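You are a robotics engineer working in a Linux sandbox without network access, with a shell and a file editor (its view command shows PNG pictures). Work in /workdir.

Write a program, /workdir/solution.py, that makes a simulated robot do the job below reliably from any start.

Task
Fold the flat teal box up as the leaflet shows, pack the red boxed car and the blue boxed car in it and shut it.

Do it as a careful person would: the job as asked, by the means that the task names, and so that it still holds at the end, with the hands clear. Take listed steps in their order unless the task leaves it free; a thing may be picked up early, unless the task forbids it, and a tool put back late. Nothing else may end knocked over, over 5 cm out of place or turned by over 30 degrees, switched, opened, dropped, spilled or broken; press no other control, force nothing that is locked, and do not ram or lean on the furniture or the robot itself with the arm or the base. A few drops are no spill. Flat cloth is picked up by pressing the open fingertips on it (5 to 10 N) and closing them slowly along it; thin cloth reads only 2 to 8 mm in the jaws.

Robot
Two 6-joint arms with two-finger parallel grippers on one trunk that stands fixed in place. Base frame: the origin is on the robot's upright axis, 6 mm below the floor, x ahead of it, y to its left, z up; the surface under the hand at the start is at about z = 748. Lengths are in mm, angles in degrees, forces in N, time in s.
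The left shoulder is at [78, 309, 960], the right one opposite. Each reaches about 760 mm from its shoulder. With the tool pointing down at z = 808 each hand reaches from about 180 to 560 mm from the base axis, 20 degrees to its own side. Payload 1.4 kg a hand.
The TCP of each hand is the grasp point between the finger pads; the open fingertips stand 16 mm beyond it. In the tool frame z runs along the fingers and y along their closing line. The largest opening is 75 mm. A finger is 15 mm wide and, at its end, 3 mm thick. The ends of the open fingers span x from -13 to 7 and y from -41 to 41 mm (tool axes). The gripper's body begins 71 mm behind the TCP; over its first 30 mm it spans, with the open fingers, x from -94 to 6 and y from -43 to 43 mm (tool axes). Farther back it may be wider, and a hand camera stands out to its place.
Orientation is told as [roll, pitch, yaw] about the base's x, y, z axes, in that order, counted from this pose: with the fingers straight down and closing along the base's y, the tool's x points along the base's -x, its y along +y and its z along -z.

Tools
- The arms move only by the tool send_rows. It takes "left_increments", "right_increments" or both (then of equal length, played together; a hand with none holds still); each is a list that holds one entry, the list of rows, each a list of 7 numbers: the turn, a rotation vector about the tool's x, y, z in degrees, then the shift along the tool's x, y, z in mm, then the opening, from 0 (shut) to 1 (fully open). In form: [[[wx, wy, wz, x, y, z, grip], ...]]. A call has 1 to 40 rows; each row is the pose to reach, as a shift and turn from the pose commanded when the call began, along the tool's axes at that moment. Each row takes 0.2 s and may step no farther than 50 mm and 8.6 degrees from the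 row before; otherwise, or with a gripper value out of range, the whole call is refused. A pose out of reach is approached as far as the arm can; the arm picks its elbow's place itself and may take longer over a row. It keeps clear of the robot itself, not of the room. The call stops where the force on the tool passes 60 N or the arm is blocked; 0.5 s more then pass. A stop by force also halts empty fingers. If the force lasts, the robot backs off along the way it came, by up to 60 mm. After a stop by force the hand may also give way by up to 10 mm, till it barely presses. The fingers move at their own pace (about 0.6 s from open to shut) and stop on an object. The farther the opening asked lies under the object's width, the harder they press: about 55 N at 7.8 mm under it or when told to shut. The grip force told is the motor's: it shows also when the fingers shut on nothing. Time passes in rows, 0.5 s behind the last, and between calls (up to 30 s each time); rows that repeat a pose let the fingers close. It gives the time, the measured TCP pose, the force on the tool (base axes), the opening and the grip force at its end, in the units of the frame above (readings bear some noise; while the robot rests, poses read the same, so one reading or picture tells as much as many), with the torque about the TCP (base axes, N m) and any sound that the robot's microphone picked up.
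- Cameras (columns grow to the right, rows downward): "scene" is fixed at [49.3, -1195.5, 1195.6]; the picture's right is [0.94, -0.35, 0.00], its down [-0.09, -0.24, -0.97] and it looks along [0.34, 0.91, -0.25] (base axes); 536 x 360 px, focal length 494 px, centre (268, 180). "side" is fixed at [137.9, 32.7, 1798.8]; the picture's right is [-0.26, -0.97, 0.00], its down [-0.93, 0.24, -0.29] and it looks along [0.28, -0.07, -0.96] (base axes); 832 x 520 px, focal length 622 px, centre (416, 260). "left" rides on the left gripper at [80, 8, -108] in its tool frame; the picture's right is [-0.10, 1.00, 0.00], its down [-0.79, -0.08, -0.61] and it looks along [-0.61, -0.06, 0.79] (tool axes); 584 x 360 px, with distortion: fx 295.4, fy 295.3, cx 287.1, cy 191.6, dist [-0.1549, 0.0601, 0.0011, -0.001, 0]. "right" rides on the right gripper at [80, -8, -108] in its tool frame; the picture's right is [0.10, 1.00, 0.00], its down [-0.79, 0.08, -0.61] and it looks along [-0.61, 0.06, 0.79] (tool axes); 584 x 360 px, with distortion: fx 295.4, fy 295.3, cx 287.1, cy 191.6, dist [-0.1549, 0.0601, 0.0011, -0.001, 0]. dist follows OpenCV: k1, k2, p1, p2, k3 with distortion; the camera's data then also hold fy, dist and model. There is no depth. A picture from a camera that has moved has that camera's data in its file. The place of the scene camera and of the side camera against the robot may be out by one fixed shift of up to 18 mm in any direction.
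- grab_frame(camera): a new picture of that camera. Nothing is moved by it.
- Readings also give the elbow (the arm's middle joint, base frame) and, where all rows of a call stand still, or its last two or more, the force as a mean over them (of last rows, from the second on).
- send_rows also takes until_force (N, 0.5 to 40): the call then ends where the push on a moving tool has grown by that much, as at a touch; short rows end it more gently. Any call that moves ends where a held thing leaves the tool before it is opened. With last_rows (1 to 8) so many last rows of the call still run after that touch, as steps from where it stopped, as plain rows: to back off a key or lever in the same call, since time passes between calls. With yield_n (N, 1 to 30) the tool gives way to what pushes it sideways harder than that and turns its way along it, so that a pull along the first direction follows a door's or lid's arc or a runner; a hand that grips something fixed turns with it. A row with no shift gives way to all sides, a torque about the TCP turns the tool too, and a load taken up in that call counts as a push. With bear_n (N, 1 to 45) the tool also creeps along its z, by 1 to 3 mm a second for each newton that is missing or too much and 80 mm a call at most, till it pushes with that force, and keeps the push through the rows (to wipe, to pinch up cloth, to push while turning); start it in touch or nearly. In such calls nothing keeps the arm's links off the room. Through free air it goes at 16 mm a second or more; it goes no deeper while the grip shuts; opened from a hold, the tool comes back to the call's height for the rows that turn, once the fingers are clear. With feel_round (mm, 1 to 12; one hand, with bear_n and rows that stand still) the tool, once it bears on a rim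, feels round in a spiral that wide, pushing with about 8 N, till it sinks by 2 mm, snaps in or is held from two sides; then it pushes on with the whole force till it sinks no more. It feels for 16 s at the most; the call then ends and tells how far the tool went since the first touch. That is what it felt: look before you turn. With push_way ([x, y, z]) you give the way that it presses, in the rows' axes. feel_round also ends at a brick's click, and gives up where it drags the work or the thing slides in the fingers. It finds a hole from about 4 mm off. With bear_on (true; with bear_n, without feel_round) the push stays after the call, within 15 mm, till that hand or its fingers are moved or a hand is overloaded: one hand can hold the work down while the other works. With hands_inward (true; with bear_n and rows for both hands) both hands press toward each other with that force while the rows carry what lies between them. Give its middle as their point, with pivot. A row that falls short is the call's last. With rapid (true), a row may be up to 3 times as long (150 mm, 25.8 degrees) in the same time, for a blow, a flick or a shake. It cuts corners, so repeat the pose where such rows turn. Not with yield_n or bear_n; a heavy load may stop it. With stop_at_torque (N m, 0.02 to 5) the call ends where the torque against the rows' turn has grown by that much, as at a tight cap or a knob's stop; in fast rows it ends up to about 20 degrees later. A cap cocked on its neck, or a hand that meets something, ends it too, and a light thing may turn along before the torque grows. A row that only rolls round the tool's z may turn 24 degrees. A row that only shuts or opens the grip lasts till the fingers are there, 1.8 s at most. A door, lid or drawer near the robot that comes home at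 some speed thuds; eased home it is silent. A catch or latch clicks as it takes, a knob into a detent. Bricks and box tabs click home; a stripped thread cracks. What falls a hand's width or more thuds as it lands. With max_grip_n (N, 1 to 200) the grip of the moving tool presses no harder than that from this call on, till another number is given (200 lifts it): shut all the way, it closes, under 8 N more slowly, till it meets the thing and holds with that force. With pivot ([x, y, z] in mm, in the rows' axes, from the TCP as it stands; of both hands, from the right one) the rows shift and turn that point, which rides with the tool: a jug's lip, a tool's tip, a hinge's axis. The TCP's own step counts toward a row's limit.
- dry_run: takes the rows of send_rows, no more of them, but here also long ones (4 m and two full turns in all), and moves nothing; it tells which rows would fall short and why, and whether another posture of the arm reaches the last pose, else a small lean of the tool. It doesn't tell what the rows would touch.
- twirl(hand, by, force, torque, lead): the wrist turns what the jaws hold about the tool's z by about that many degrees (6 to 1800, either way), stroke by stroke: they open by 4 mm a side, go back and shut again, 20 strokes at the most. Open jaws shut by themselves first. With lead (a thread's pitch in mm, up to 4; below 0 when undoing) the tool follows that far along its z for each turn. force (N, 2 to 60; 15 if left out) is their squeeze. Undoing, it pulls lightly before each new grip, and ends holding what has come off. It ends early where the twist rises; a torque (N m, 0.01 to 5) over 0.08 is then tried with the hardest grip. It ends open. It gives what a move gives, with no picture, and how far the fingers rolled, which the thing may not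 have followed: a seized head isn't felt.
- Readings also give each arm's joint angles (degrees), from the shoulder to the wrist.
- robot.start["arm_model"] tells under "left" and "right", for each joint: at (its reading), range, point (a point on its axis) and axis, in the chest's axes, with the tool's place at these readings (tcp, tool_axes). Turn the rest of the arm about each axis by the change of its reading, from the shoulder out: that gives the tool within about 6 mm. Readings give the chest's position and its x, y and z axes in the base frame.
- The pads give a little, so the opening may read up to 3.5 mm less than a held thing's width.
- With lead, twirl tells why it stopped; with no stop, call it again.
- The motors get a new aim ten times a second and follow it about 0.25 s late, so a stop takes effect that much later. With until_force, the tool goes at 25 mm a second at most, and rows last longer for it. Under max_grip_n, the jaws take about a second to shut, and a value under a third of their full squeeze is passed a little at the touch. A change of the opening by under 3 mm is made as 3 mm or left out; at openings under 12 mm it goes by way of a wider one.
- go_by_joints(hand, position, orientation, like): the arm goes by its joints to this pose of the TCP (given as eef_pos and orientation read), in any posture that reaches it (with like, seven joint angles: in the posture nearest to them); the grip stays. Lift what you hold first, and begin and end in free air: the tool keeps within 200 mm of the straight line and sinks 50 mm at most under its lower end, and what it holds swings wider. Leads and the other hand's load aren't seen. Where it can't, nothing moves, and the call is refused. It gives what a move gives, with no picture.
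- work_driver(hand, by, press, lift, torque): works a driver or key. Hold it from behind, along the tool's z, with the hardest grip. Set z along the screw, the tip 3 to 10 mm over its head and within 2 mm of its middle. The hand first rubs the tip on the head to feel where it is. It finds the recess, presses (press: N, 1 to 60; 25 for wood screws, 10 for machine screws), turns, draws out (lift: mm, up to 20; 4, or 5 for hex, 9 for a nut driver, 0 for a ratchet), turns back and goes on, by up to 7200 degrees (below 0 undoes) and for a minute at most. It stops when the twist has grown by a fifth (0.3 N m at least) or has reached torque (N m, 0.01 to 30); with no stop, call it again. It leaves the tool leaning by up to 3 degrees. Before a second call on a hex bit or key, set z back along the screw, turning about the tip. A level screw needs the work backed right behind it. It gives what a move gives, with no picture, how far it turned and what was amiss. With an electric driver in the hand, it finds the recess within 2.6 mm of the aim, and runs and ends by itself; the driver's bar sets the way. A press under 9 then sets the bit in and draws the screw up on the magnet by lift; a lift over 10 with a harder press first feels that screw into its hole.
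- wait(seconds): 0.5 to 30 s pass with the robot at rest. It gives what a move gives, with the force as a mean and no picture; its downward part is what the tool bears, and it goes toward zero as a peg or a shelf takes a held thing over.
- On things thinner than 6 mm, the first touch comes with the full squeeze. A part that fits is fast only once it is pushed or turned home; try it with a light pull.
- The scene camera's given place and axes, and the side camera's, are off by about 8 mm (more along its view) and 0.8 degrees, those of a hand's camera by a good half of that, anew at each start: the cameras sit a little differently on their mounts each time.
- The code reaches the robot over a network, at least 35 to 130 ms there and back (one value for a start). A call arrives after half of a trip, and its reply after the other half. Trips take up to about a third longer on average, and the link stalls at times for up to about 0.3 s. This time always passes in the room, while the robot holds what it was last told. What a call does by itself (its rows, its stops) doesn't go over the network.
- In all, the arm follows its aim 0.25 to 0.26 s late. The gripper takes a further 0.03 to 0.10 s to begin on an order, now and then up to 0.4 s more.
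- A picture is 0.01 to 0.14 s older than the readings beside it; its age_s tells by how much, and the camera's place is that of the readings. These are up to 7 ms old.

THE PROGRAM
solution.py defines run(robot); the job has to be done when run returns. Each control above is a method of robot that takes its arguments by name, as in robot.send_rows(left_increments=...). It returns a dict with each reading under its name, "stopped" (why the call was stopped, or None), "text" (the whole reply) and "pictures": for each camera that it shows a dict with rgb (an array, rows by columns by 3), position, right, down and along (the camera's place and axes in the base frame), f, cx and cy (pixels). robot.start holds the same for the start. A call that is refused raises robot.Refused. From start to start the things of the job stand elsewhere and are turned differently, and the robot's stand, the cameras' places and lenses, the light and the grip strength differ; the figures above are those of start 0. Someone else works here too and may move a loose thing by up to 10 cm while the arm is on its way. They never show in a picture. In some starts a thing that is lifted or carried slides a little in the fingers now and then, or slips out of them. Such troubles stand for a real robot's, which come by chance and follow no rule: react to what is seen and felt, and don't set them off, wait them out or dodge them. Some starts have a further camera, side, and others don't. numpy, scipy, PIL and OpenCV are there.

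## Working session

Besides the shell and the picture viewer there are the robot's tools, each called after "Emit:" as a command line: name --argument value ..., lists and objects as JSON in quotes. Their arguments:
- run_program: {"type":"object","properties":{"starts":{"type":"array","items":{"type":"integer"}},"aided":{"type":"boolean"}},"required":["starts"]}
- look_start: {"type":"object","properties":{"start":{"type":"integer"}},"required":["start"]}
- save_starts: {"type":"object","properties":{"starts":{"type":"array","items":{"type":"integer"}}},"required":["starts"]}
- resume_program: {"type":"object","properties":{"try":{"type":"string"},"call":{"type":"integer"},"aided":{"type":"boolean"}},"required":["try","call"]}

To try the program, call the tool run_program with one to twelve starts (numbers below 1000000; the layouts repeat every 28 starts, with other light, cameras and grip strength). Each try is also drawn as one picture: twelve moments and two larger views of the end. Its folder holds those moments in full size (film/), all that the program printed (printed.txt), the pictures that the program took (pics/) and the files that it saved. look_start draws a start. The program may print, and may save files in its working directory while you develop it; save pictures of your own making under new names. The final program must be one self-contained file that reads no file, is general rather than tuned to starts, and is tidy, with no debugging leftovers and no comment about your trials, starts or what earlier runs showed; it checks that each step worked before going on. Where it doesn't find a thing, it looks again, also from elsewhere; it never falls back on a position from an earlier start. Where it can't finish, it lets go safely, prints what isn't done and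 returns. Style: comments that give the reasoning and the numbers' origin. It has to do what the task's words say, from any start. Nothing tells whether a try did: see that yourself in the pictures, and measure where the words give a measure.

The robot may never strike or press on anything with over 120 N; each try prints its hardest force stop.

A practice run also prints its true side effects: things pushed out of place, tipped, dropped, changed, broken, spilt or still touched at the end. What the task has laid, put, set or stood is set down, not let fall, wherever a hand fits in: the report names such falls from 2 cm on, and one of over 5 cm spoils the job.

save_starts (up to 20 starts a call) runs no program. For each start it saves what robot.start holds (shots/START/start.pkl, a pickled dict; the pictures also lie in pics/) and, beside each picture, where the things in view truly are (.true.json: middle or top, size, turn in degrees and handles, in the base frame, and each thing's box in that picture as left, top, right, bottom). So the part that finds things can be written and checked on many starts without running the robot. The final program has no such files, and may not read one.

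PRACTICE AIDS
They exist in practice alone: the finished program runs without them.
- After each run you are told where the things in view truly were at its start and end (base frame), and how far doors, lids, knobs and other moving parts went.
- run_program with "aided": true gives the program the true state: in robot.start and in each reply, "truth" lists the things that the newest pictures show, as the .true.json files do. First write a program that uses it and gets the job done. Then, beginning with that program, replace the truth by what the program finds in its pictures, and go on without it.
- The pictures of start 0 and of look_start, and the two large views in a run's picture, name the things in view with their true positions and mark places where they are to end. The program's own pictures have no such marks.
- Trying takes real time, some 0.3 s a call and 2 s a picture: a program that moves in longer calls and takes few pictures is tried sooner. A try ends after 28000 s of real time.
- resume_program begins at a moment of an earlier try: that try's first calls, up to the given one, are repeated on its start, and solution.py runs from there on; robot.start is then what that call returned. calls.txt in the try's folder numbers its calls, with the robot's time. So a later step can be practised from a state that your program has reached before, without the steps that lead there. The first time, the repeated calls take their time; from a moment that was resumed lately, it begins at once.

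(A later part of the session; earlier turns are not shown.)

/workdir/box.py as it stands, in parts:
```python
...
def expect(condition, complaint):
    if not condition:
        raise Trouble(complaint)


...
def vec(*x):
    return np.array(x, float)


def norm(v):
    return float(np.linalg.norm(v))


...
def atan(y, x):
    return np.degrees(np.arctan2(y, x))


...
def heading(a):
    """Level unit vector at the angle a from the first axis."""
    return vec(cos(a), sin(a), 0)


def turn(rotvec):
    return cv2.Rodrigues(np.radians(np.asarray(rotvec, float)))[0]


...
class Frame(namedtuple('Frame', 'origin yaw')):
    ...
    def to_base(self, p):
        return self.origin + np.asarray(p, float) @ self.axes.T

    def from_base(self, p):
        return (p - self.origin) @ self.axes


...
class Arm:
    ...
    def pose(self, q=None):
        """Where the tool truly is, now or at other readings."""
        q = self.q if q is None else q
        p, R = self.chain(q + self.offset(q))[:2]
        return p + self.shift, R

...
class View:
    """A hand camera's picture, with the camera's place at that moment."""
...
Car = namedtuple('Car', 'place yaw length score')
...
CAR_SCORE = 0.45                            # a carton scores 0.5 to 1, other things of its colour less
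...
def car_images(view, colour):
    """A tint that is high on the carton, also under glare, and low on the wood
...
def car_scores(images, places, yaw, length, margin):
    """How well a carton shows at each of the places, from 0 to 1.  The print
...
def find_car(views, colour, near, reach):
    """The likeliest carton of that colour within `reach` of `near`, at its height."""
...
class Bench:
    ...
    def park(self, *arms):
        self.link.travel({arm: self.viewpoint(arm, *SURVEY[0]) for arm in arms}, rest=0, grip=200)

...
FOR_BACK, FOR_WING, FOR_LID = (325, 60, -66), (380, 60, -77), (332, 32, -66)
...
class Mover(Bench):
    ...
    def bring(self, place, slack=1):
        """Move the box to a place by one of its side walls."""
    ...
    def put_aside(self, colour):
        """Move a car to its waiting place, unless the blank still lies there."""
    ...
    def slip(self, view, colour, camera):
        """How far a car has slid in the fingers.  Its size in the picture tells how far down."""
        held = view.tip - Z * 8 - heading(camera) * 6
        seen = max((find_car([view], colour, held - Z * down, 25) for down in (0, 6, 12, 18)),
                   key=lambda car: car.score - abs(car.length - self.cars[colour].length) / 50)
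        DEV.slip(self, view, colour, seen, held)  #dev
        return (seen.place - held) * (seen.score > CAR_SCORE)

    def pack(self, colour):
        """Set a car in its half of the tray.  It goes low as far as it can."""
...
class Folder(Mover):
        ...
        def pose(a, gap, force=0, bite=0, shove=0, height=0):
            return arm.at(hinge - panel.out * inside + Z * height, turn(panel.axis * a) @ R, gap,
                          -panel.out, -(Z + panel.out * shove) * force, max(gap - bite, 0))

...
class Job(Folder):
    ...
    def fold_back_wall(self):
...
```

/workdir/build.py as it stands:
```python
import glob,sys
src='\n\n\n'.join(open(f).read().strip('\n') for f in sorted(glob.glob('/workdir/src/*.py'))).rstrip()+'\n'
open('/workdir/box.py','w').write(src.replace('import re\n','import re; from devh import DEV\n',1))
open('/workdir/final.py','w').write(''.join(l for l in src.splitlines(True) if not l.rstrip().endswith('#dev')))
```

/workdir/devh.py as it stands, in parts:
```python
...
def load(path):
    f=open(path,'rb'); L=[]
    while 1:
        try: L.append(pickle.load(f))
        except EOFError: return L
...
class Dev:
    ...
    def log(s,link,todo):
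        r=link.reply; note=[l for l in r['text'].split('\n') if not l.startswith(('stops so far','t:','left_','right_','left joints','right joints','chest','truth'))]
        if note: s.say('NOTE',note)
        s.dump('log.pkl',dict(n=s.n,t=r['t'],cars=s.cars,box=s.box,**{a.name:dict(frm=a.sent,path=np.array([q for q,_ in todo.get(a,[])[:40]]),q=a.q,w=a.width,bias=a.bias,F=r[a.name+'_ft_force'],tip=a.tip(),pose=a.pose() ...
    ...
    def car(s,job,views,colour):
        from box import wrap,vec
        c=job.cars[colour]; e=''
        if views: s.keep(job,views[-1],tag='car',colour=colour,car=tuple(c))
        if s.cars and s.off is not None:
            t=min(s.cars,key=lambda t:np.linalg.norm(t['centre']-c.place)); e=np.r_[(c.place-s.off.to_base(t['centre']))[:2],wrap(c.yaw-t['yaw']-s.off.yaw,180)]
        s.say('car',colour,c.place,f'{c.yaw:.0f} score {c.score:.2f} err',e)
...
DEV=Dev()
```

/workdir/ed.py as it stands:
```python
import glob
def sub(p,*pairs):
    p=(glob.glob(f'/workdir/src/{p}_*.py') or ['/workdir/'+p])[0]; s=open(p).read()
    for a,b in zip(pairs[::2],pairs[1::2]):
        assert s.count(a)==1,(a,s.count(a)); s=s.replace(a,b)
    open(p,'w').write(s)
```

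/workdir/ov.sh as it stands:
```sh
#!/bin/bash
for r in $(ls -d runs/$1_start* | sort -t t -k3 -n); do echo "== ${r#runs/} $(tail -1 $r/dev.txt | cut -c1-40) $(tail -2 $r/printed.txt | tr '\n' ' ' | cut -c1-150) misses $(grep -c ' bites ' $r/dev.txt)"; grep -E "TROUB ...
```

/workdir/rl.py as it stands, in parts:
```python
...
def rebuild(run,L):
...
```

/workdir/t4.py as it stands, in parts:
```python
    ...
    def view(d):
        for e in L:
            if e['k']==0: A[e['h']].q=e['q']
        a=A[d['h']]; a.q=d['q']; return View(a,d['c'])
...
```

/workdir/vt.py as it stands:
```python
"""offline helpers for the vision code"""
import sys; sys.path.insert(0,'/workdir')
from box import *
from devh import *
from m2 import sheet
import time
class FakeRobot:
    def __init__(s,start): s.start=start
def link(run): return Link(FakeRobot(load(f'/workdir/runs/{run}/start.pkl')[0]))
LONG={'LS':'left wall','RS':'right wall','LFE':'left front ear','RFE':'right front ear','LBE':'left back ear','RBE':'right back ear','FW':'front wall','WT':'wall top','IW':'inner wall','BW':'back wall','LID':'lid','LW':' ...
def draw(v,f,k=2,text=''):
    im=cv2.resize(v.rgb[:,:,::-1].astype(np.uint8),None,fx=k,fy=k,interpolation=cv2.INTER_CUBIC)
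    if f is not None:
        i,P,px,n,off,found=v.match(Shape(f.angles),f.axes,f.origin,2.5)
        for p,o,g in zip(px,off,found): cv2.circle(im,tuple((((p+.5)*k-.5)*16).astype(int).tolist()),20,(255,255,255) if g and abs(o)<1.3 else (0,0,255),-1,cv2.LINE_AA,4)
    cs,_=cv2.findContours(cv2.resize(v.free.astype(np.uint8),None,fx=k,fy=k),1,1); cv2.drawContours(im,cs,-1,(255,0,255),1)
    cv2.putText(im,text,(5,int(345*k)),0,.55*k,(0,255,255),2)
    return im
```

```bash
cd /workdir; ./ov.sh 120 200 10; for r in 408 411; do echo == $r; awk '/SAVED 8/{p=1} p' runs/120_start$r/dev.txt | cut -c1-210 | head -50; done
```

```text
== 120_start372 552 956s DONE  misses 0
186 the left wall is out of reach fold_sides:1937 raise_side_wall:1513  
== 120_start400 565 979s DONE  misses 0
171 the left wall is out of reach fold_sides:1937 raise_side_wall:1513  
== 120_start408 677 1250s let go   FAILED 8  misses 1
119 the right wall is out of reach lay_out:1924 raise_side_wall:1513  
166 the left wall is out of reach fold_sides:1937 raise_side_wall:1513  
491 900s NOTE ['right hand out of reach, approached as far as the arm can: row 6 (row 6: the arm would meet the other arm; short by 7.0 mm and 1.0 degrees)']
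491 right hand out of reach, approached as far as the arm can: row 6 (row 6: the arm would meet the other arm; short by 7.0 mm and 1.0 degrees) pack_cars:1986 pack:1423 carry_car:1340 <383 157 736 -72
553 the blue car is not in sight pack_cars:1986 pack:1405 seek_car:1135  WT86
598 the blue car is not in sight pack_cars:1986 pack:1405 seek_car:1135  
643 the blue car is not in sight pack_cars:1986 pack:1405 seek_car:1135  
667 not both cars are in the box pack_cars:1991  
== 120_start411 656 1330s let go   FAILED 8  misses 0
466 the blue car is not in the box pack_cars:1986 pack:1425  
511 the blue car is not in sight pack_cars:1986 pack:1405 seek_car:1135  
556 the blue car is not in sight pack_cars:1986 pack:1405 seek_car:1135  
601 the blue car is not in sight pack_cars:1986 pack:1405 seek_car:1135  
646 the blue car is not in sight pack_cars:1986 pack:1405 seek_car:1135  
== 408
427 816s SAVED 8
429 820s car red [490.5 213.5 736.9] 0 score 0.93 err [ 0.2 -1.5 -0.7]
440 832s nip 40.25 39.9 0.3
442 834s nip 39.25 39.0 0.2
444 836s nip 38.25 38.6 4.1
444 836s gripped red [180.   0.  -0.] [-101.3  215.    12.5] 38.6 g4  
447 841s slip red [-2.8 -1.2 12. ] 93.0 93.0 0.63 true [-5.5  4.3 20.4] tilt 1
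449 844s look l 0.87/97 [ 0.8  0.1  0.6 -0.3]
449 844s slip red [-4.  -1.1 12. ] 93.0 93.0 0.61 true [-3.1  4.  21.9] tilt 1
451 849s set red [-0.3 -1.3  3.9] [-5.8 30.3 16.9] 38.6 g4  
456 855s car red [359.   47.7 746.5] 115 score 0.89 err [-0.2  3.7  0.3]
460 862s car blue [ 286.  -207.   736.9] 90 score 0.76 err [-1.7  3.2  1.3]
462 864s car blue [ 286.  -208.5  736.9] 88 score 0.90 err [-1.7  1.7 -1.2]
473 877s nip 39.98 39.6 0.1
475 878s nip 38.98 38.9 1.8
485 888s nip 38.38 38.7 4.7
485 888s gripped blue [268.   8.  -0.] [ 231.7 -145.5    7.2] 38.7 g5 <337 75 736 -73 0> BW22 LID-2 RW88
488 893s slip blue [ 1.6  1.3 -0.2] 93.0 93.0 0.62 true [-9.7  4.5 16.4] tilt 1
490 897s look r 0.71/122 [-1.2  3.9  0.2 -0.2]
490 897s slip blue [-3.6  0.2  6.6] 93.0 93.0 0.58 true [-10.9  -0.5  16.1] tilt 1
491 900s NOTE ['right hand out of reach, approached as far as the arm can: row 6 (row 6: the arm would meet the other arm; short by 7.0 mm and 1.0 degrees)']
491 900s TROUBLE right hand out of reach, approached as far as the arm can: row 6 (row 6: the arm would meet the other arm; short by 7.0 mm and 1.0 degrees) pack_cars:1986 pack:1423 carry_car:1340 <383 157 736 
496 907s NOTE ['stopped in row 12 (right hand): the held thing left the tool; the commanded pose is now the measured one']
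504 918s let go  RBE89
506 920s look l 0.79/270 [ 0.4  2.3  0.2 -0.6] BW?30/31~1.0 FL?64/67~1.7 LBE?89/90~1.2 LW?92/93~1.5 RBE?9/89~1.2 RW?88/89~0.8
508 925s bring left [-65.5  25.   20. ] [332.  32. -66.]
511 929s look l 0.92/105 [-1.   0.1 -0.1 -0.9] RBE10/89~2.3
514 935s pinched [-65.9  24.7  23.3] 8.8 g45 <382 158 736 -73 0> 
515 940s carried [-69.4  25.7  23.4] 8.8 g44 <334 40 736 -67 0> 
520 946s look l 0.97/129 [-3.2 -0.1  0.5 -0.7] RBE10/89~3.0
525 951s car blue [ 423.  -393.5  736.9] 85 score 0.26 err [ 134.5 -360.4  -29.7]
527 955s car blue [288.5  21.5 736.9] 112 score 0.52 err [ 0.  54.6 -2.2]
529 958s car blue [288.5  21.5 736.9] 112 score 0.52 err [ 0.  54.6 -2.2]
531 964s car blue [286.5  28.5 736.9] 118 score 0.52 err [-2.  61.6  2.8]
533 970s car blue [286.5  28.5 736.9] 118 score 0.52 err [-2.  61.6  2.8]
535 978s car blue [291.5  15.  736.9] 112 score 0.47 err [ 3.  48.1 -2.2]
537 986s car blue [291.5  16.5 736.9] 115 score 0.42 err [ 3.  49.6  0.3]
540 998s car blue [400.  190.  736.9] 0 score 0.00 err [ 39.7 146.9  65.3]
542 1001s car blue [281.5 -93.  736.9] 120 score 0.50 err [ -7.  -59.9   5.3]
544 1004s car blue [281.5 -93.  736.9] 120 score 0.50 err [ -7.  -59.9   5.3]
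546 1008s car blue [292.  -95.5 736.9] 112 score 0.34 err [  3.5 -62.4  -2.2]
548 1012s car blue [292.  -95.5 736.9] 112 score 0.34 err [  3.5 -62.4  -2.2]
550 1015s car blue [291.5 -75.  736.9] 118 score 0.33 err [  3.  -41.9   2.8]
552 1019s car blue [291.5 -75.  736.9] 118 score 0.33 err [  3.  -41.9   2.8]
553 1023s TROUBLE the blue car is not in sight pack_cars:1986 pack:1405 seek_car:1135  WT86
563 1032s let go  
565 1034s look l 0.90/209 [ 0.1  0.7 -0.  -0.8] BW?31/32~1.1 FL?65/67~1.9 LBE?88/90~1.4 LW?92/93~1.7 RBE?88/89~1.7 RW?89/89~1.0
570 1042s car blue [345.  -13.5 736.9] 32 score 0.30 err [-15.3 -56.6 -82.2]
572 1045s car blue [286.5  20.  736.9] 112 score 0.53 err [-2.  53.1 -2.2]
574 1048s car blue [286.5  20.  736.9] 112 score 0.53 err [-2.  53.1 -2.2]
== 411
389 770s SAVED 8
391 774s car red [492.  216.5 742. ] 0 score 0.91 err [-2.3 -1.5 -0.5]
402 786s nip 40.36 40.0 0.0
404 788s nip 39.36 38.9 0.4
414 798s nip 38.41 38.9 4.7
414 798s gripped red [180.   0.  -0.] [-103.9  211.4    6.8] 38.9 g5 <337 36 742 -65 0> 
417 803s slip red [-1.4 -0.6 -0. ] 89.5 93.0 0.50 true [-7.2  2.7 11.5] tilt 1
419 806s look l 0.89/118 [ 1.2 -2.9  0.6 -0.2]
419 806s slip red [-2.7 -1.2 -0. ] 93.0 93.0 0.57 true [-7.   2.4 13.1] tilt 1
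421 810s set red [ 0.3 -1.2  4.7] [-4.5 30.9 11.7] 38.9 g4  
426 816s car red [363.8  43.5 745.6] 115 score 0.87 err [-2.2 -4.5  0.5]
430 824s car blue [ 248.  -237.5  742. ] 90 score 0.82 err [-1.7  0.6  0.5]
441 836s nip 39.92 39.5 0.1
443 838s nip 38.92 38.9 1.9
453 848s nip 38.22 38.6 5.7
453 848s gripped blue [270.   8.  -0.] [ 247.5 -201.7    7.1] 38.6 g6  
456 853s slip blue [-2.   1.7  6.3] 93.0 93.0 0.43 true [-4.2 -2.   9.4] tilt 1
458 857s look r 0.88/130 [-0.9 -2.4  0.8 -0.1]
458 857s slip blue [-21.5   2.1  15.1] 93.0 93.0 0.50 true [-2.1 -1.9 10. ] tilt 1
460 861s set blue [-2.4  1.  14.5] [ 30.6 -29.7  27.5] 38.6 g5  RBE85
461 862s set blue [-1.7  1.5 20.4] [ 30.4 -28.9  23.4] 38.6 g5  BW37 RS90
466 868s car blue [349.8   1.3 751.7] 12 score 0.43 err [29.2 -1.  79. ]
466 868s TROUBLE the blue car is not in the box pack_cars:1986 pack:1425  
476 881s let go  
478 883s look l 0.79/217 [ 2.6 -2.1  0.3  0.1] BW?39/37~1.6 FL?69/67~1.6 LBE?91/91~1.1 LW?93/93~1.9 RBE?77/85~2.5 RW?92/92~0.8
483 890s car blue [343.5  -8.5 742. ] 95 score 0.30 err [ 22.9 -10.8 -18.5]
485 894s car blue [282.  -10.5 742. ] 115 score 0.42 err [-38.6 -12.8   1.5]
487 899s car blue [282.  -10.5 742. ] 115 score 0.42 err [-38.6 -12.8   1.5]
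489 906s car blue [283.5 -12.  742. ] 115 score 0.41 err [-37.1 -14.3   1.5]
491 916s car blue [283.5 -12.  742. ] 115 score 0.41 err [-37.1 -14.3   1.5]
493 927s car blue [285.  -13.5 742. ] 118 score 0.37 err [-35.6 -15.8   4. ]
495 940s car blue [283.5 -10.5 742. ] 115 score 0.32 err [-37.1 -12.8   1.5]
498 957s car blue [356.   -6.5 742. ] 28 score 0.20 err [ 35.4  -8.8 -86. ]
500 960s car blue [312.  -4. 742.] 110 score 0.49 err [-8.6 -6.3 -3.5]
502 963s car blue [312.  -4. 742.] 110 score 0.49 err [-8.6 -6.3 -3.5]
504 968s car blue [313.5  -0.5 742. ] 110 score 0.45 err [-7.1 -2.8 -3.5]
506 972s car blue [313.5  -0.5 742. ] 110 score 0.45 err [-7.1 -2.8 -3.5]
508 976s car blue [315.   -1.5 742. ] 110 score 0.43 err [-5.6 -3.8 -3.5]
510 980s car blue [315.   -1.5 742. ] 110 score 0.42 err [-5.6 -3.8 -3.5]
511 985s TROUBLE the blue car is not in sight pack_cars:1986 pack:1405 seek_car:1135  
521 993s let go  
523 996s look l 0.80/220 [ 2.5 -1.9  0.4  0.2] BW?38/37~1.6 FL?69/67~1.9 LBE?92/91~1.1 LW?92/93~1.9 RBE?84/85~2.1 RW?92/92~0.9
528 1003s car blue [345.  -11.5 742. ] 98 score 0.30 err [ 24.4 -13.8 -16. ]
530 1007s car blue [281.5  -8.  742. ] 115 score 0.40 err [-39.1 -10.3   1.5]
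532 1012s car blue [281.5  -8.  742. ] 115 score 0.40 err [-39.1 -10.3   1.5]
534 1020s car blue [282.  -10.5 742. ] 115 score 0.41 err [-38.6 -12.8   1.5]
536 1029s car blue [282.  -10.5 742. ] 115 score 0.41 err [-38.6 -12.8   1.5]
538 1041s car blue [285. -15. 742.] 118 score 0.37 err [-35.6 -17.3   4. ]
540 1054s car blue [283. -11. 742.] 115 score 0.31 err [-37.6 -13.3   1.5]
543 1072s car blue [358.  -7. 742.] 28 score 0.22 err [ 37.4  -9.3 -86. ]
```

```bash
cd /workdir && grep -h "car blue\|set blue\|edge" runs/120_start408/dev.txt | head -12 | cut -c1-150; ls runs/120_start408/pics | awk -F_ '$1>=490 && $1<=600' | grep png | tr '\n' ' '; echo; grep -h " slip " runs/11[4-9]_*/dev.txt runs/120_*/dev.txt | wc -l; cat st_carry.py; cat rc.py
```

```text
19 25s edge 150
19 25s car blue [ 341.5 -310.   736.9] 128 score 0.58 err [ 0.9 -1.3 -0.2]
65 101s car blue [ 338.5 -307.   736.9] 125 score 0.92 err [-2.1  1.7 -2.7]
93 137s set blue [1.  0.5 2.7] [ 248.9 -247.5  743.7] 38.7 g3  
98 143s car blue [ 249.5 -243.5  736.9] 90 score 0.89 err [-0.2  0.8 -0.7]
460 862s car blue [ 286.  -207.   736.9] 90 score 0.76 err [-1.7  3.2  1.3]
462 864s car blue [ 286.  -208.5  736.9] 88 score 0.90 err [-1.7  1.7 -1.2]
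525 951s car blue [ 423.  -393.5  736.9] 85 score 0.26 err [ 134.5 -360.4  -29.7]
527 955s car blue [288.5  21.5 736.9] 112 score 0.52 err [ 0.  54.6 -2.2]
529 958s car blue [288.5  21.5 736.9] 112 score 0.52 err [ 0.  54.6 -2.2]
531 964s car blue [286.5  28.5 736.9] 118 score 0.52 err [-2.  61.6  2.8]
533 970s car blue [286.5  28.5 736.9] 118 score 0.52 err [-2.  61.6  2.8]
499_left.png 501_left.png 508_left.png 512_right.png 514_right.png 541_right.png 543_right.png 559_left.png 564_left.png 574_left.png 579_right.png 581_right.png 583_right.png 585_right.png 587_right.png 589_right.png 592_right.png 595_left.png 597_left.png 599_left.png 
108
import sys,pickle
from devh import load
import numpy as np
from box import *
run,a,b=sys.argv[1].replace('_','_start'),int(sys.argv[2]),int(sys.argv[3]); h=sys.argv[4] if len(sys.argv)>4 else 'right'
for e in load(f'runs/{run}/log.pkl'):
    if a<=e['n']<=b and e['cars']:
        p,R=e[h]['pose']; t=min(e['cars'],key=lambda t:norm(t['centre']-p))
        print(e['n'],p,'car',t['centre'],'in tool',(t['centre']-p)@R,'yaw',t['yaw'],'tilt',t.get('tilt'),e[h]['w'])
"""replay car looks: rc.py run:n ... -> v/rc.png"""
from rl import *
def carview(run,n):
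    L=[l for l in load(f'/workdir/runs/{run}/looks.pkl') if l['n']==int(n)][-1]; job,arm=rebuild(run,L); return L,job,View(arm,L['c'])
def drawcar(v,c,k,text):
    im=draw(v,None,k,text)
    for z in (0,CAR_HEIGHT):
        P=c.place+Z*z+np.array([(a*.5,b*.21,0) for a,b in((1,1),(1,-1),(-1,-1),(-1,1))])*c.length@turn(Z*c.yaw).T
        cv2.polylines(im,[((v.pixels(P)+.5)*k).astype(np.int32)],True,(0,255,0) if z else (0,0,0),1)
    return im
if __name__=='__main__':
    ims=[]
    for a in sys.argv[1:]:
        run,n=a.split(':'); L,job,v=carview(run.replace('_','_start'),n); c=Car(*L['car']) if 'car' in L else Car(NOTHING,0,0,0); ims.append(drawcar(v,c,1.1,f'{a} {c.score:.2f}'))
    ims+=[ims[0]*0]*(len(ims)%2)
    cv2.imwrite('/workdir/v/rc.png',np.vstack([np.hstack(ims[i:i+2]) for i in range(0,len(ims),2)]))
```

```bash
cd /workdir && cat > lk.py <<'E'
"""show saved looks: lk.py run:n ... -> v/a.png"""
import sys,cv2,numpy as np
from devh import load
ims=[]
for a in sys.argv[1:]:
    run,n=a.split(':'); L=[l for l in load(f'/workdir/runs/{run.replace("_","_start")}/looks.pkl') if l['n']==int(n)][-1]
    im=np.ascontiguousarray(L['c']['rgb'][...,::-1]); cv2.putText(im,a,(5,15),0,0.5,(0,255,255)); ims.append(im)
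ims+=[ims[0]*0]*(len(ims)%2)
cv2.imwrite('/workdir/v/a.png',np.vstack([np.hstack(ims[i:i+2]) for i in range(0,len(ims),2)]))
E
python lk.py 120_408:460 120_408:462 120_408:488 120_408:490 120_411:456 120_411:458
```

```text
(no output)
```

View /workdir/v/a.png

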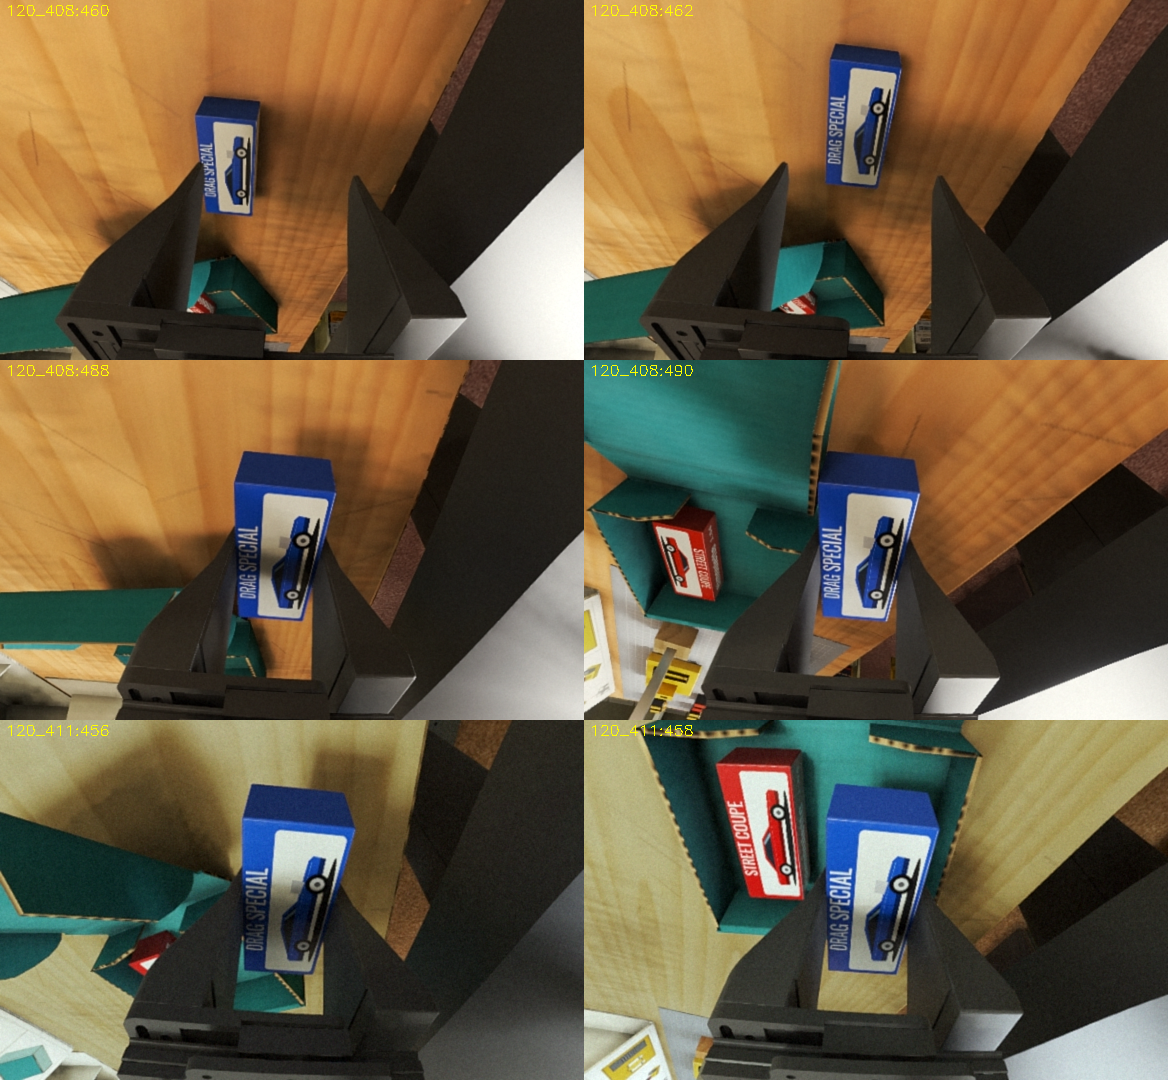

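```bash
cd /workdir && cat > t_slip.py <<'E'
from rl import *
import glob
D=[]
for f in sorted(glob.glob('/workdir/runs/1[12][0-9]_*/looks.pkl')):
    run=f.split('/')[3]
    if run[:3]<'114': continue
    Ls=load(f); length={}
    for L in Ls:
        if L['tag']=='car': length[L['colour']]=L['car'][2]
        if L['tag']=='slip' and L['cars'] and L['colour'] in length:
            job,arm=rebuild(run,L); v=View(arm,L['c']); p,R=arm.pose()
            t=min(L['cars'],key=lambda t:norm(t['centre']-p)); cam=atan(R[1,0],R[0,0])
            held=v.tip-Z*8-heading(cam)*6
            true=(DEV.off.to_base(t['centre']) if DEV.off else vec(*t['centre']))-Z*(t['size'][2]/2-1.5)
            A=turn(Z*cam)
            D.append((run,L['n'],L['colour'],v,cam,held,(true-held)@A,(L['car'][0]-held)@A*(L['car'][3]>.45),length[L['colour']],t['size'],t['tilt']))
def new(v,colour,cam,held,length):
    slips=np.array(list(product(np.arange(-21,22,1.5),(-1.5,0,1.5),np.arange(-21,10,1.5))))
    s=car_scores({v:car_images(v,colour)},held+slips@turn(Z*cam).T,cam,length,1.5)
    return slips[s.argmax()],s.max()
if __name__=='__main__':
    E=[];O=[]
    for run,n,c,v,cam,held,true,old,l,size,tilt in D:
        s,sc=new(v,c,cam,held,l); E.append(s-true); O.append(old-true)
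        if norm((s-true)[::2])>6 or norm(true[::2])>8 or norm((old-true)[::2])>9 or sc<.5: print(run,n,c,'true',true,'old',old,'new',s,f'{sc:.2f}',l,size,tilt)
    for X in (O,E): X=np.array(X); print(len(X),X.mean(0),X.std(0),abs(X).max(0))
E
python t_slip.py
```

```text
116_start342 440 red true [-3.1 -4.  -2.3] old [-4.6  2.1 -6. ] new [-7.5  1.5 -9. ] 0.51 82.5 [79.0, 33.0, 29.0] 1
116_start342 442 red true [-0.4 -1.5 -1.1] old [-4.6  2.  -6. ] new [-7.5  1.5 -9. ] 0.55 82.5 [79.0, 33.0, 29.0] 1
116_start342 490 blue true [ 4.1  0.2 -1.9] old [1.3 1.7 0. ] new [-1.5  1.5 -1.5] 0.47 82.5 [79.0, 33.0, 29.0] 1
116_start347 424 blue true [4.1 0.6 1.2] old [ 1.4 -0.6  0. ] new [-1.5 -1.5 -1.5] 0.64 93.0 [91.0, 38.0, 28.0] 2
116_start348 426 red true [-0.6 -1.4 -2.3] old [ -7.4  -0.5 -12. ] new [-1.5 -1.5 -6. ] 0.57 82.5 [83.0, 35.0, 27.0] 1
116_start349 470 blue true [ 2.1  1.  -1.3] old [-1.6  1.4  0. ] new [1.5 1.5 3. ] 0.45 82.5 [82.0, 34.0, 29.0] 1
116_start372 510 blue true [ 6.  -1.2 -0.3] old [ 1.6 -1.3  0. ] new [ 0.  -1.5  0. ] 0.47 82.5 [80.0, 34.0, 30.0] 2
116_start372 512 blue true [ 6.3 -1.9 -0.9] old [ 1.4 -0.6  0. ] new [ 0.  -1.5 -1.5] 0.48 82.5 [80.0, 34.0, 30.0] 3
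116_start373 416 red true [-0.5  0.5  1. ] old [-0.6 -1.4  0. ] new [-3.  -1.5 -3. ] 0.48 82.5 [81.0, 34.0, 27.0] 0
116_start373 418 red true [0.9 0.9 1.1] old [-0.6 -1.4  0. ] new [-3.  -1.5 -3. ] 0.49 82.5 [81.0, 34.0, 27.0] 1
116_start375 419 red true [-0.3 -0.3 -1.6] old [-0.3  1.7 -6. ] new [-1.5  1.5 -6. ] 0.48 93.0 [91.0, 38.0, 28.0] 1
118_start346 530 blue true [ 5.6 -0.7 -4.6] old [-0.8 -1.6 -6. ] new [-1.5 -1.5 -6. ] 0.57 93.0 [89.0, 37.0, 30.0] 1
118_start346 532 blue true [ 7.1 -0.2 -3. ] old [-0.1 -1.6 -6. ] new [ 0.  -1.5 -6. ] 0.56 93.0 [89.0, 37.0, 30.0] 1
118_start350 509 red true [-0.5 -3.3 -4. ] old [-1.4  0.6 -6. ] new [-4.5  0.  -9. ] 0.54 89.5 [90.0, 38.0, 28.0] 1
118_start353 402 red true [-0.1 -1.7 -8.4] old [  0.   0. -12.] new [  1.5   0.  -10.5] 0.65 79.0 [82.0, 34.0, 27.0] 1
118_start353 404 red true [ -0.2  -0.5 -10.1] old [  0.  -0. -12.] new [  1.5   0.  -10.5] 0.63 79.0 [82.0, 34.0, 27.0] 1
118_start353 451 blue true [ 1.5  0.1 -0.5] old [ 0.1 -1.4  0. ] new [3.  1.5 1.5] 0.48 82.5 [82.0, 34.0, 27.0] 1
118_start354 458 blue true [12.1 -0.  -9.7] old [  8.8  -2.1 -12. ] new [  7.5  -1.5 -12. ] 0.71 89.5 [86.0, 36.0, 28.0] 1
118_start354 460 blue true [12.7  0.2 -9.8] old [  8.6  -1.6 -12. ] new [  7.5  -1.5 -12. ] 0.72 89.5 [86.0, 36.0, 28.0] 2
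118_start355 426 red true [-0.2 -1.2 -8.3] old [ 0.6  1.4 -6. ] new [-1.5  1.5 -9. ] 0.65 93.0 [93.0, 39.0, 30.0] 0
118_start355 428 red true [  1.1  -0.8 -10.2] old [ 0.6  1.4 -6. ] new [-1.5  1.5 -9. ] 0.70 93.0 [93.0, 39.0, 30.0] 1
118_start355 459 blue true [ 3.1  2.2 -0.1] old [-21.1   2.   -6. ] new [ 1.5 -1.5  4.5] 0.61 93.0 [93.0, 39.0, 30.0] 1
118_start356 428 blue true [ 6.   1.2 -2.1] old [ 1.6 -1.3  0. ] new [-1.5 -1.5 -3. ] 0.58 93.0 [89.0, 37.0, 30.0] 2
118_start357 539 blue true [ 4.6  0.6 -1.4] old [1.5 0.2 0. ] new [-1.5  0.  -1.5] 0.50 82.5 [82.0, 34.0, 28.0] 2
120_start372 501 blue true [ 5.3 -0.7  0. ] old [-0.2  1.5  0. ] new [ 0.  -1.5  0. ] 0.46 82.5 [80.0, 34.0, 30.0] 2
120_start372 503 blue true [ 6.  -0.9 -0.7] old [-0.6 -1.4  0. ] new [-1.5 -1.5 -1.5] 0.48 82.5 [80.0, 34.0, 30.0] 2
120_start400 515 blue true [ 6.2 -2.  -3.4] old [3.3 1.9 0. ] new [ 0.   1.5 -3. ] 0.46 82.5 [80.0, 34.0, 30.0] 1
120_start400 517 blue true [ 4.8 -2.  -3.4] old [-3.2  1.4 -6. ] new [ 1.5  1.5 -1.5] 0.49 82.5 [80.0, 34.0, 30.0] 2
120_start408 449 red true [ 0.1 -0.7 -8.5] old [ -3.9   1.2 -12. ] new [ -1.5   1.5 -10.5] 0.64 93.0 [93.0, 39.0, 26.0] 1
120_start411 417 red true [-1.1 -3.2 -1.1] old [-1.4  0.6  0. ] new [-3.   1.5 -1.5] 0.49 93.0 [93.0, 39.0, 30.0] 1
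120_start411 458 blue true [3.3 2.2 0.6] old [-23.4  -2.2 -12. ] new [ 1.5 -1.5  3. ] 0.60 93.0 [93.0, 39.0, 30.0] 1
108 [-2.1  0.4 -0.6] [4.2 1.9 3.1] [26.8  6.  12.6]
108 [-1.9  0.4 -0.5] [2.6 1.9 2.2] [7.5 5.5 7.9]
```

```bash
cd /workdir && cat > st_moved.py <<'E'
import glob,numpy as np
from devh import load
from box import *
N=0
for f in sorted(glob.glob('/workdir/runs/*/log.pkl')):
    run=f.split('/')[3]
    if run[:3]<'085': continue
    try: L=load(f)
    except Exception: continue
    N+=len(L)>300
    for a,b in zip(L,L[1:]):
        if not(a.get('box') and b.get('box')) or 'pose' not in a['left']: continue
        z=a['box'][2]; low=min(e[h]['pose'][0][2]-z-16 for e in(a,b) for h in('left','right'))
        d=norm(vec(*a['box'][:2])-b['box'][:2])
        if d>20 and low>45: print(run,b['n'],f"{b['t']:.0f}",'BOX',np.round(a['box']),np.round(b['box']),round(low))
        if low>45 and min(a[h]['w'] for h in('left','right'))>60:
            for c in b.get('cars',[]):
                for c0 in a.get('cars',[]):
                    d=norm(vec(*c['centre'])-c0['centre'])
                    if 20<d<110 and not any(norm(vec(*c['centre'])-k['centre'])<5 for k in a['cars']): print(run,b['n'],f"{b['t']:.0f}",'car',c0['centre'],c['centre'],c0['yaw'],c['yaw'])
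print(N)
E
python st_moved.py | tail -50
```

```text
116_start375 105 199 car [522.0, 270.0, 759.0] [517.0, 335.0, 759.0] 51.0 50.0
120_start372 109 196 car [377.0, 239.0, 753.0] [405.0, 291.0, 753.0] 134.0 136.0
120_start372 111 198 car [405.0, 291.0, 753.0] [415.0, 310.0, 753.0] 136.0 136.0
120_start408 459 862 car [243.0, -237.0, 747.0] [282.0, -204.0, 747.0] -91.0 -93.0
103
```

```bash
cd /workdir && grep -n "def seek_car" -A20 src/g_bench.py; grep -n "def pick_car" -A130 src/h_move.py | grep -n "DEV" ; grep -n "def pack_cars" -A16 src/j_lid.py; grep -n "def slip" -A36 src/h_move.py; python st_carry.py 120_411 455 470
```

```text
150:    def seek_car(self, colour):
151-        """Unless a car's place is known, look from more and more places, on its own side first."""
152-        for arm in sorted(self.arms, key=lambda arm: arm is not self.arm_for(colour)):
153-            if self.cars[colour].score > CAR_SCORE:
154-                return
155-            views = []
156-            for viewpoint in CAR_VIEWS + SURVEY[1:3]:
157-                views.append(self.view_from(arm, viewpoint))
158-                self.cars[colour] = find_car(views, colour, self.on_table(400, 190 * arm.sign).origin, 300)
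159-                DEV.car(self, views, colour)  #dev
160-                if self.cars[colour].score > CAR_SCORE + 0.08:
161-                    break
162-            self.park(arm)
163-        expect(self.cars[colour].score > CAR_SCORE, f'the {colour} car is not in sight')
164-
165-
13:185-            DEV.car(self, views, colour)  #dev
24:196-        DEV.note(f'gripped {colour} {np.round(grasp)}', arm)  #dev
39:211-            DEV.note(f'set {colour} {arm.pose()[0] - arm.aim.p}', arm)  #dev
53:225-            DEV.car(self, views, colour)  #dev
56:228-            DEV.say('CLINGS', clinging.score)  #dev
90:262-        DEV.slip(self, view, colour, seen, held)  #dev
216:    def pack_cars(self):
217-        right = self.right
218-        self.pack('red')
219-        self.park(self.left)
220-        self.park(right)
221-        self.pack('blue')
222-        views = [self.hover(right, vec(10, -5, 95), tool(0, 8, 0))]
223-        DEV.say('both', [round(find_car(views, c, right.frame.origin + Z * CARD, 45).score, 2) for c in WAITING])  #dev
224-        for colour in WAITING:
225-            self.cars[colour] = find_car(views, colour, right.frame.origin + Z * CARD, 45)
226-        expect(all(map(self.is_packed, WAITING)), 'not both cars are in the box')
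227-        right.go(right.at((30, -31, 170), tool(-20, 8, 0), OPEN), right.at((200, -31, 185), tool(270), OPEN))
228-
229-    def attempt(self, step):
230-        """Do a step.  After any trouble let go, see how things stand, and take it up again."""
231-        slack = 1.8
232-        for count in range(ATTEMPTS):
257:    def slip(self, view, colour, camera):
258-        """How far a car has slid in the fingers.  Its size in the picture tells how far down."""
259-        held = view.tip - Z * 8 - heading(camera) * 6
260-        seen = max((find_car([view], colour, held - Z * down, 25) for down in (0, 6, 12, 18)),
261-                   key=lambda car: car.score - abs(car.length - self.cars[colour].length) / 50)
262-        DEV.slip(self, view, colour, seen, held)  #dev
263-        return (seen.place - held) * (seen.score > CAR_SCORE)
264-
265-    def pack(self, colour):
266-        """Set a car in its half of the tray.  It goes low as far as it can."""
267-        arm = self.arm_for(colour)
268-        self.seek_car(colour)
269-        if self.is_packed(colour):
270-            return
271-        half = vec(3, 30 * arm.sign, CARD)
272-        if arm is self.left:
273-            beside, camera, lean = self.frame.to_base((0, 125, 0)), (self.frame.yaw + 180) % 360, 0
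274-            before = camera
275-        else:                               # between the lid and the robot's body, leaning off the lid
276-            beside, camera, lean, before = self.frame.to_base((100, -130, 0)), self.frame.yaw % 360, 8, 264
277-        (first, pitch), goal = self.pick_car(arm, colour, before, lean), self.frame.to_base(half)
278-        self.carry_car(arm, colour, [((self.cars[colour].place + beside) / 2, 11, (first + before) / 2),
279-                                     (beside, 11, before), (beside, OVER_WALL, before)], pitch)
280-        sag = max(0, arm.aim.p[2] - arm.pose()[0][2])
281-        over = OVER_WALL + sag - self.slip(View(arm, self.link.picture(arm)), colour, before)[2] / 2
282-        self.carry_car(arm, colour, [(beside, over, before), ((beside + goal) / 2, over, before),
283-                                     (goal, over - 4, camera)], pitch)
284-        slip = self.slip(self.look(arm), colour, camera)
285-        goal, camera = arm.frame.to_base(half) - slip * (1, 1, 0.5), camera + wrap(arm.frame.yaw - camera, 180)
286-        self.carry_car(arm, colour, [(goal, over - 4, camera), (goal, 15, camera)], pitch)
287-        self.set_car_down(arm, colour, goal, camera, pitch)
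288-        expect(self.is_packed(colour), f'the {colour} car is not in the box')
289-
455 [ 252.6 -120.2  828.8] car [255.0, -115.0, 820.0] in tool [-4.2 -2.   9.4] yaw -96.0 tilt 1 38.6
457 [310.7  11.1 828.7] car [311.0, 15.0, 819.0] in tool [-2.1 -1.9 10. ] yaw -66.0 tilt 1 38.6
459 [320.8  -5.2 795.8] car [320.0, 0.0, 787.0] in tool [-3.8 -1.4  9.4] yaw -66.0 tilt 16 38.6
460 [320.8  -5.2 786.1] car [320.0, 0.0, 778.0] in tool [-3.9 -1.3  8.7] yaw -66.0 tilt 28 38.6
461 [321.5  -4.7 782. ] car [321.0, 1.0, 778.0] in tool [-4.8 -1.9  4.7] yaw -65.0 tilt 28 38.6
462 [320.   -5.1 779.7] car [321.0, 1.0, 778.0] in tool [-4.8 -3.4  2.4] yaw -66.0 tilt 27 50.7
463 [320.4  -6.  765. ] car [321.0, 1.0, 778.0] in tool [ -7.8  -3.5 -12.1] yaw -66.0 tilt 27 50.7
464 [321.   -6.4 839.4] car [321.0, 1.0, 778.0] in tool [ 1.7 -3.5 61.7] yaw -66.0 tilt 27 50.7
465 [321.   -6.2 839.4] car [321.0, 1.0, 778.0] in tool [ 2.1 -3.4 61.7] yaw -66.0 tilt 27 74.8
467 [321.   -6.2 839.4] car [321.0, 1.0, 778.0] in tool [ 2.1 -3.4 61.7] yaw -66.0 tilt 27 74.8
468 [321.   -6.2 839.4] car [321.0, 1.0, 778.0] in tool [ 2.1 -3.4 61.7] yaw -66.0 tilt 27 74.8
469 [321.   -6.2 839.4] car [321.0, 1.0, 778.0] in tool [ 2.1 -3.4 61.7] yaw -66.0 tilt 27 74.8
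470 [319.7  -6.2 839.1] car [321.0, 1.0, 778.0] in tool [ 2.5 -4.7 61.3] yaw -66.0 tilt 27 74.8
```

```bash
cd /workdir && cat > t_elev.py <<'E'
from rl import *
import time
for run,a,b in (('120_start408',525,552),('120_start411',466,510),('120_start411',426,426),('120_start400',440,560)):
    views=[]
    for L in load(f'/workdir/runs/{run}/looks.pkl'):
        if a<=L['n']<=b and L['tag']=='car':
            job,arm=rebuild(run,L); v=View(arm,L['c'])
            if views and (views[0].arm.name!=arm.name or L['n']==483 or '400' in run): views=[]
            views.append(v); t=time.time()
            F=[find_car(views,L['colour'],job.frame.origin+Z*h,110) for h in (0,22,44)]
            tr=[job.frame.from_base(DEV.off.to_base(c['centre']))-Z*13 for c in L['cars']]
            print(run,L['n'],L['h'][0],L['colour'],*[f'{job.frame.from_base(c.place).round()} L{c.length} {c.score:.2f} |' for c in F],[x.round() for x in tr])
E
python t_elev.py | cut -c1-260
```

```text
120_start408 525 r blue [ 50. -10.   0.] L89.5 0.28 | [ 64. -20.  22.] L86.0 0.24 | [ 79. -32.  44.] L82.5 0.22 | [array([ 7., 29.,  1.]), array([ 48., -68.,  42.])]
120_start408 527 r blue [ -2. -46.   0.] L93.0 0.52 | [ 24. -56.  22.] L93.0 0.59 | [ 47. -68.  44.] L93.0 0.70 | [array([ 7., 29.,  1.]), array([ 48., -68.,  42.])]
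120_start408 529 r blue [ -2. -46.   0.] L93.0 0.52 | [ 24. -56.  22.] L93.0 0.59 | [ 47. -68.  44.] L93.0 0.70 | [array([ 7., 29.,  1.]), array([ 48., -68.,  42.])]
120_start408 531 r blue [ -9. -44.   0.] L89.5 0.52 | [ 21. -59.  22.] L93.0 0.66 | [ 46. -70.  44.] L93.0 0.83 | [array([ 7., 29.,  1.]), array([ 48., -68.,  42.])]
120_start408 533 r blue [ -9. -44.   0.] L89.5 0.52 | [ 21. -59.  22.] L93.0 0.66 | [ 46. -70.  44.] L93.0 0.83 | [array([ 7., 29.,  1.]), array([ 48., -68.,  42.])]
120_start408 535 r blue [  4. -45.   0.] L89.5 0.46 | [ 25. -58.  22.] L93.0 0.61 | [ 48. -69.  44.] L93.0 0.83 | [array([ 7., 29.,  1.]), array([ 48., -68.,  42.])]
120_start408 537 r blue [  4. -44.   0.] L86.0 0.42 | [ 24. -58.  22.] L93.0 0.50 | [ 46. -68.  44.] L93.0 0.81 | [array([ 7., 29.,  1.]), array([ 48., -68.,  42.])]
120_start408 540 l blue [0. 0. 0.] L86 0.00 | [ 0.  0. 22.] L86 0.00 | [ 0.  0. 44.] L86 0.00 | [array([ 7., 29.,  1.]), array([ 48., -68.,  42.])]
120_start408 542 l blue [ 86. -93.   0.] L82.5 0.33 | [ 72. -83.  22.] L93.0 0.53 | [ 46. -68.  44.] L93.0 0.76 | [array([ 7., 29.,  1.]), array([ 48., -68.,  42.])]
120_start408 544 l blue [ 86. -93.   0.] L82.5 0.33 | [ 72. -83.  22.] L93.0 0.53 | [ 46. -68.  44.] L93.0 0.76 | [array([ 7., 29.,  1.]), array([ 48., -68.,  42.])]
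120_start408 546 l blue [ 89. -86.   0.] L89.5 0.30 | [ 71. -76.  22.] L93.0 0.51 | [ 42. -66.  44.] L93.0 0.76 | [array([ 7., 29.,  1.]), array([ 48., -68.,  42.])]
120_start408 548 l blue [ 89. -86.   0.] L89.5 0.30 | [ 71. -76.  22.] L93.0 0.51 | [ 42. -66.  44.] L93.0 0.76 | [array([ 7., 29.,  1.]), array([ 48., -68.,  42.])]
120_start408 550 l blue [ 87. -83.   0.] L93.0 0.33 | [ 66. -76.  22.] L93.0 0.53 | [ 46. -66.  44.] L93.0 0.75 | [array([ 7., 29.,  1.]), array([ 48., -68.,  42.])]
120_start408 552 l blue [ 87. -83.   0.] L93.0 0.33 | [ 68. -76.  22.] L93.0 0.53 | [ 46. -66.  44.] L93.0 0.75 | [array([ 7., 29.,  1.]), array([ 48., -68.,  42.])]
120_start411 466 r blue [ 18. -25.   0.] L86.0 0.43 | [ 49. -26.  22.] L79.0 0.36 | [ 51. -58.  44.] L79.0 0.36 | [array([ 4., 34.,  4.]), array([ 26., -27.,  23.])]
120_start411 483 r blue [ 42. -10.   0.] L86.0 0.31 | [ 56. -15.  22.] L89.5 0.28 | [90. -8. 44.] L82.5 0.24 | [array([ 1., 33.,  4.]), array([ 22., -27.,  23.])]
120_start411 485 r blue [ 17. -69.   0.] L79.0 0.42 | [ 41. -75.  22.] L86.0 0.42 | [ 45. -17.  44.] L82.5 0.34 | [array([ 1., 33.,  4.]), array([ 22., -27.,  23.])]
120_start411 487 r blue [ 17. -69.   0.] L79.0 0.42 | [ 41. -75.  22.] L86.0 0.42 | [ 56. -51.  44.] L89.5 0.33 | [array([ 1., 33.,  4.]), array([ 22., -27.,  23.])]
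120_start411 489 r blue [ 19. -67.   0.] L93.0 0.41 | [ 40. -77.  22.] L86.0 0.41 | [14. 34. 44.] L86.0 0.30 | [array([ 1., 33.,  4.]), array([ 22., -27.,  23.])]
120_start411 491 r blue [ 19. -67.   0.] L93.0 0.41 | [ 40. -77.  22.] L86.0 0.41 | [14. 34. 44.] L86.0 0.30 | [array([ 1., 33.,  4.]), array([ 22., -27.,  23.])]
120_start411 493 r blue [ 21. -66.   0.] L86.0 0.37 | [ 41. -74.  22.] L82.5 0.31 | [13. 34. 44.] L86.0 0.30 | [array([ 1., 33.,  4.]), array([ 22., -27.,  23.])]
120_start411 495 r blue [ 18. -67.   0.] L93.0 0.32 | [15. -7. 22.] L82.5 0.25 | [ 54. -54.  44.] L89.5 0.27 | [array([ 1., 33.,  4.]), array([ 22., -27.,  23.])]
120_start411 498 l blue [45. -1.  0.] L82.5 0.19 | [-38.  12.  22.] L79.0 0.19 | [-47.  28.  44.] L79.0 0.19 | [array([ 1., 33.,  4.]), array([ 22., -27.,  23.])]
120_start411 500 l blue [ 25. -37.   0.] L93.0 0.49 | [ 14. -30.  22.] L93.0 0.52 | [ -8. -18.  44.] L89.5 0.55 | [array([ 1., 33.,  4.]), array([ 22., -27.,  23.])]
120_start411 502 l blue [ 25. -37.   0.] L93.0 0.49 | [ 14. -30.  22.] L93.0 0.52 | [ -8. -18.  44.] L89.5 0.55 | [array([ 1., 33.,  4.]), array([ 22., -27.,  23.])]
120_start411 504 l blue [ 20. -35.   0.] L93.0 0.45 | [ 16. -29.  22.] L93.0 0.52 | [ -6. -21.  44.] L93.0 0.47 | [array([ 1., 33.,  4.]), array([ 22., -27.,  23.])]
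120_start411 506 l blue [ 20. -35.   0.] L93.0 0.45 | [ 16. -29.  22.] L93.0 0.52 | [ -6. -21.  44.] L93.0 0.47 | [array([ 1., 33.,  4.]), array([ 22., -27.,  23.])]
120_start411 508 l blue [ 23. -34.   0.] L93.0 0.43 | [ 11. -29.  22.] L93.0 0.52 | [  1. -25.  44.] L93.0 0.42 | [array([ 1., 33.,  4.]), array([ 22., -27.,  23.])]
120_start411 510 l blue [ 23. -34.   0.] L93.0 0.42 | [ 14. -29.  22.] L93.0 0.49 | [ 15. -25.  44.] L93.0 0.42 | [array([ 1., 33.,  4.]), array([ 22., -27.,  23.])]
120_start411 426 l red [10. 30.  0.] L93.0 0.88 | [-6. 32. 22.] L86.0 0.91 | [-21.  33.  44.] L79.0 0.81 | [array([ 1., 34.,  4.]), array([ 214., -190.,    2.])]
120_start400 473 l red [12. 26.  0.] L86.0 0.85 | [-1. 26. 22.] L79.0 0.73 | [-21.  23.  44.] L82.5 0.41 | [array([ 8., 27.,  4.]), array([ 230., -184.,    2.])]
120_start400 477 r blue [0. 0. 0.] L86 0.00 | [ 0.  0. 22.] L86 0.00 | [ 0.  0. 44.] L86 0.00 | [array([ 8., 27.,  4.]), array([ 230., -184.,    2.])]
120_start400 524 r blue [  6. -32.   0.] L86.0 0.90 | [ 20. -31.  22.] L79.0 0.83 | [ 40. -29.  44.] L79.0 0.43 | [array([11., 23.,  4.]), array([ 11., -34.,   4.])]
```

```bash
cd /workdir && python - <<'E'
from ed import sub
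sub('h',"""        held = view.tip - Z * 8 - heading(camera) * 6
        seen = max((find_car([view], colour, held - Z * down, 25) for down in (0, 6, 12, 18)),
                   key=lambda car: car.score - abs(car.length - self.cars[colour].length) / 50)
        DEV.slip(self, view, colour, seen, held)  #dev
        return (seen.place - held) * (seen.score > CAR_SCORE)
""","""        held, steps = view.tip - Z * 8 - heading(camera) * 6, np.arange(-21, 22, 1.5)
        slips = np.array(list(product(steps, (-1.5, 0, 1.5), steps[steps < 5]))) @ turn(Z * camera).T
        scores = car_scores({view: car_images(view, colour)}, held + slips, camera, self.cars[colour].length, 1.5)
        DEV.slip(self, view, colour, Car(held + slips[scores.argmax()], camera, self.cars[colour].length, scores.max()), held)  #dev
        return slips[scores.argmax()]
""",
"""FOR_BACK, FOR_WING, FOR_LID = (325, 60, -66), (380, 60, -77), (332, 32, -66)
""","""FOR_BACK, FOR_WING, FOR_LID = (325, 60, -66), (380, 60, -77), (332, 32, -66)
ASIDE = (365, 75, -48)                      # frees a car that has been moved under the lid
""",
"""    def pick_car(self, arm, colour, *wish):
""","""    def under_lid(self, car):
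        \"\"\"Whether a hand on this car, about 120 mm long and wide, would meet the raised lid's right wing.\"\"\"
        u, v, _ = self.frame.from_base(car.place + np.outer((-60, 60), heading(car.yaw))).T
        return self.angles['back wall'] > 20 and np.any((abs(u - 190) < 100) & (abs(v + 70) < 72))

    def pick_car(self, arm, colour, *wish):
""",
"""            car = self.cars[colour]
            grasp = self.grasp(arm, car.place, car.yaw, *wish)
""","""            car = self.cars[colour]
            expect(not self.under_lid(car), f'the {colour} car lies under the lid')
            grasp = self.grasp(arm, car.place, car.yaw, *wish)
""")
sub('j',"""        self.park(right)
        self.pack('blue')
""","""        self.park(right)
        if self.under_lid(self.cars['blue']) or self.place != FOR_LID:
            self.bring(ASIDE)
            self.put_aside('blue')
            self.bring(FOR_LID)
            self.fold_back_wall()
            self.park(self.left)
        self.pack('blue')
""")
E
python build.py; sed -n 60,100p dry2.py
```

```text
    if ALL: go(6,STEPS[1:]); print('rows,calls,pictures',rows,'time',rows[0]*.2+rows[1]*.6)
    elif sys.argv[1]=='full':
        for s in map(int,sys.argv[2:]): go(s,STEPS[1:])
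    else:
        for s in (range(28) if sys.argv[1]=='all' else map(int,sys.argv[1:])): go(s,STEPS[1:2])
```

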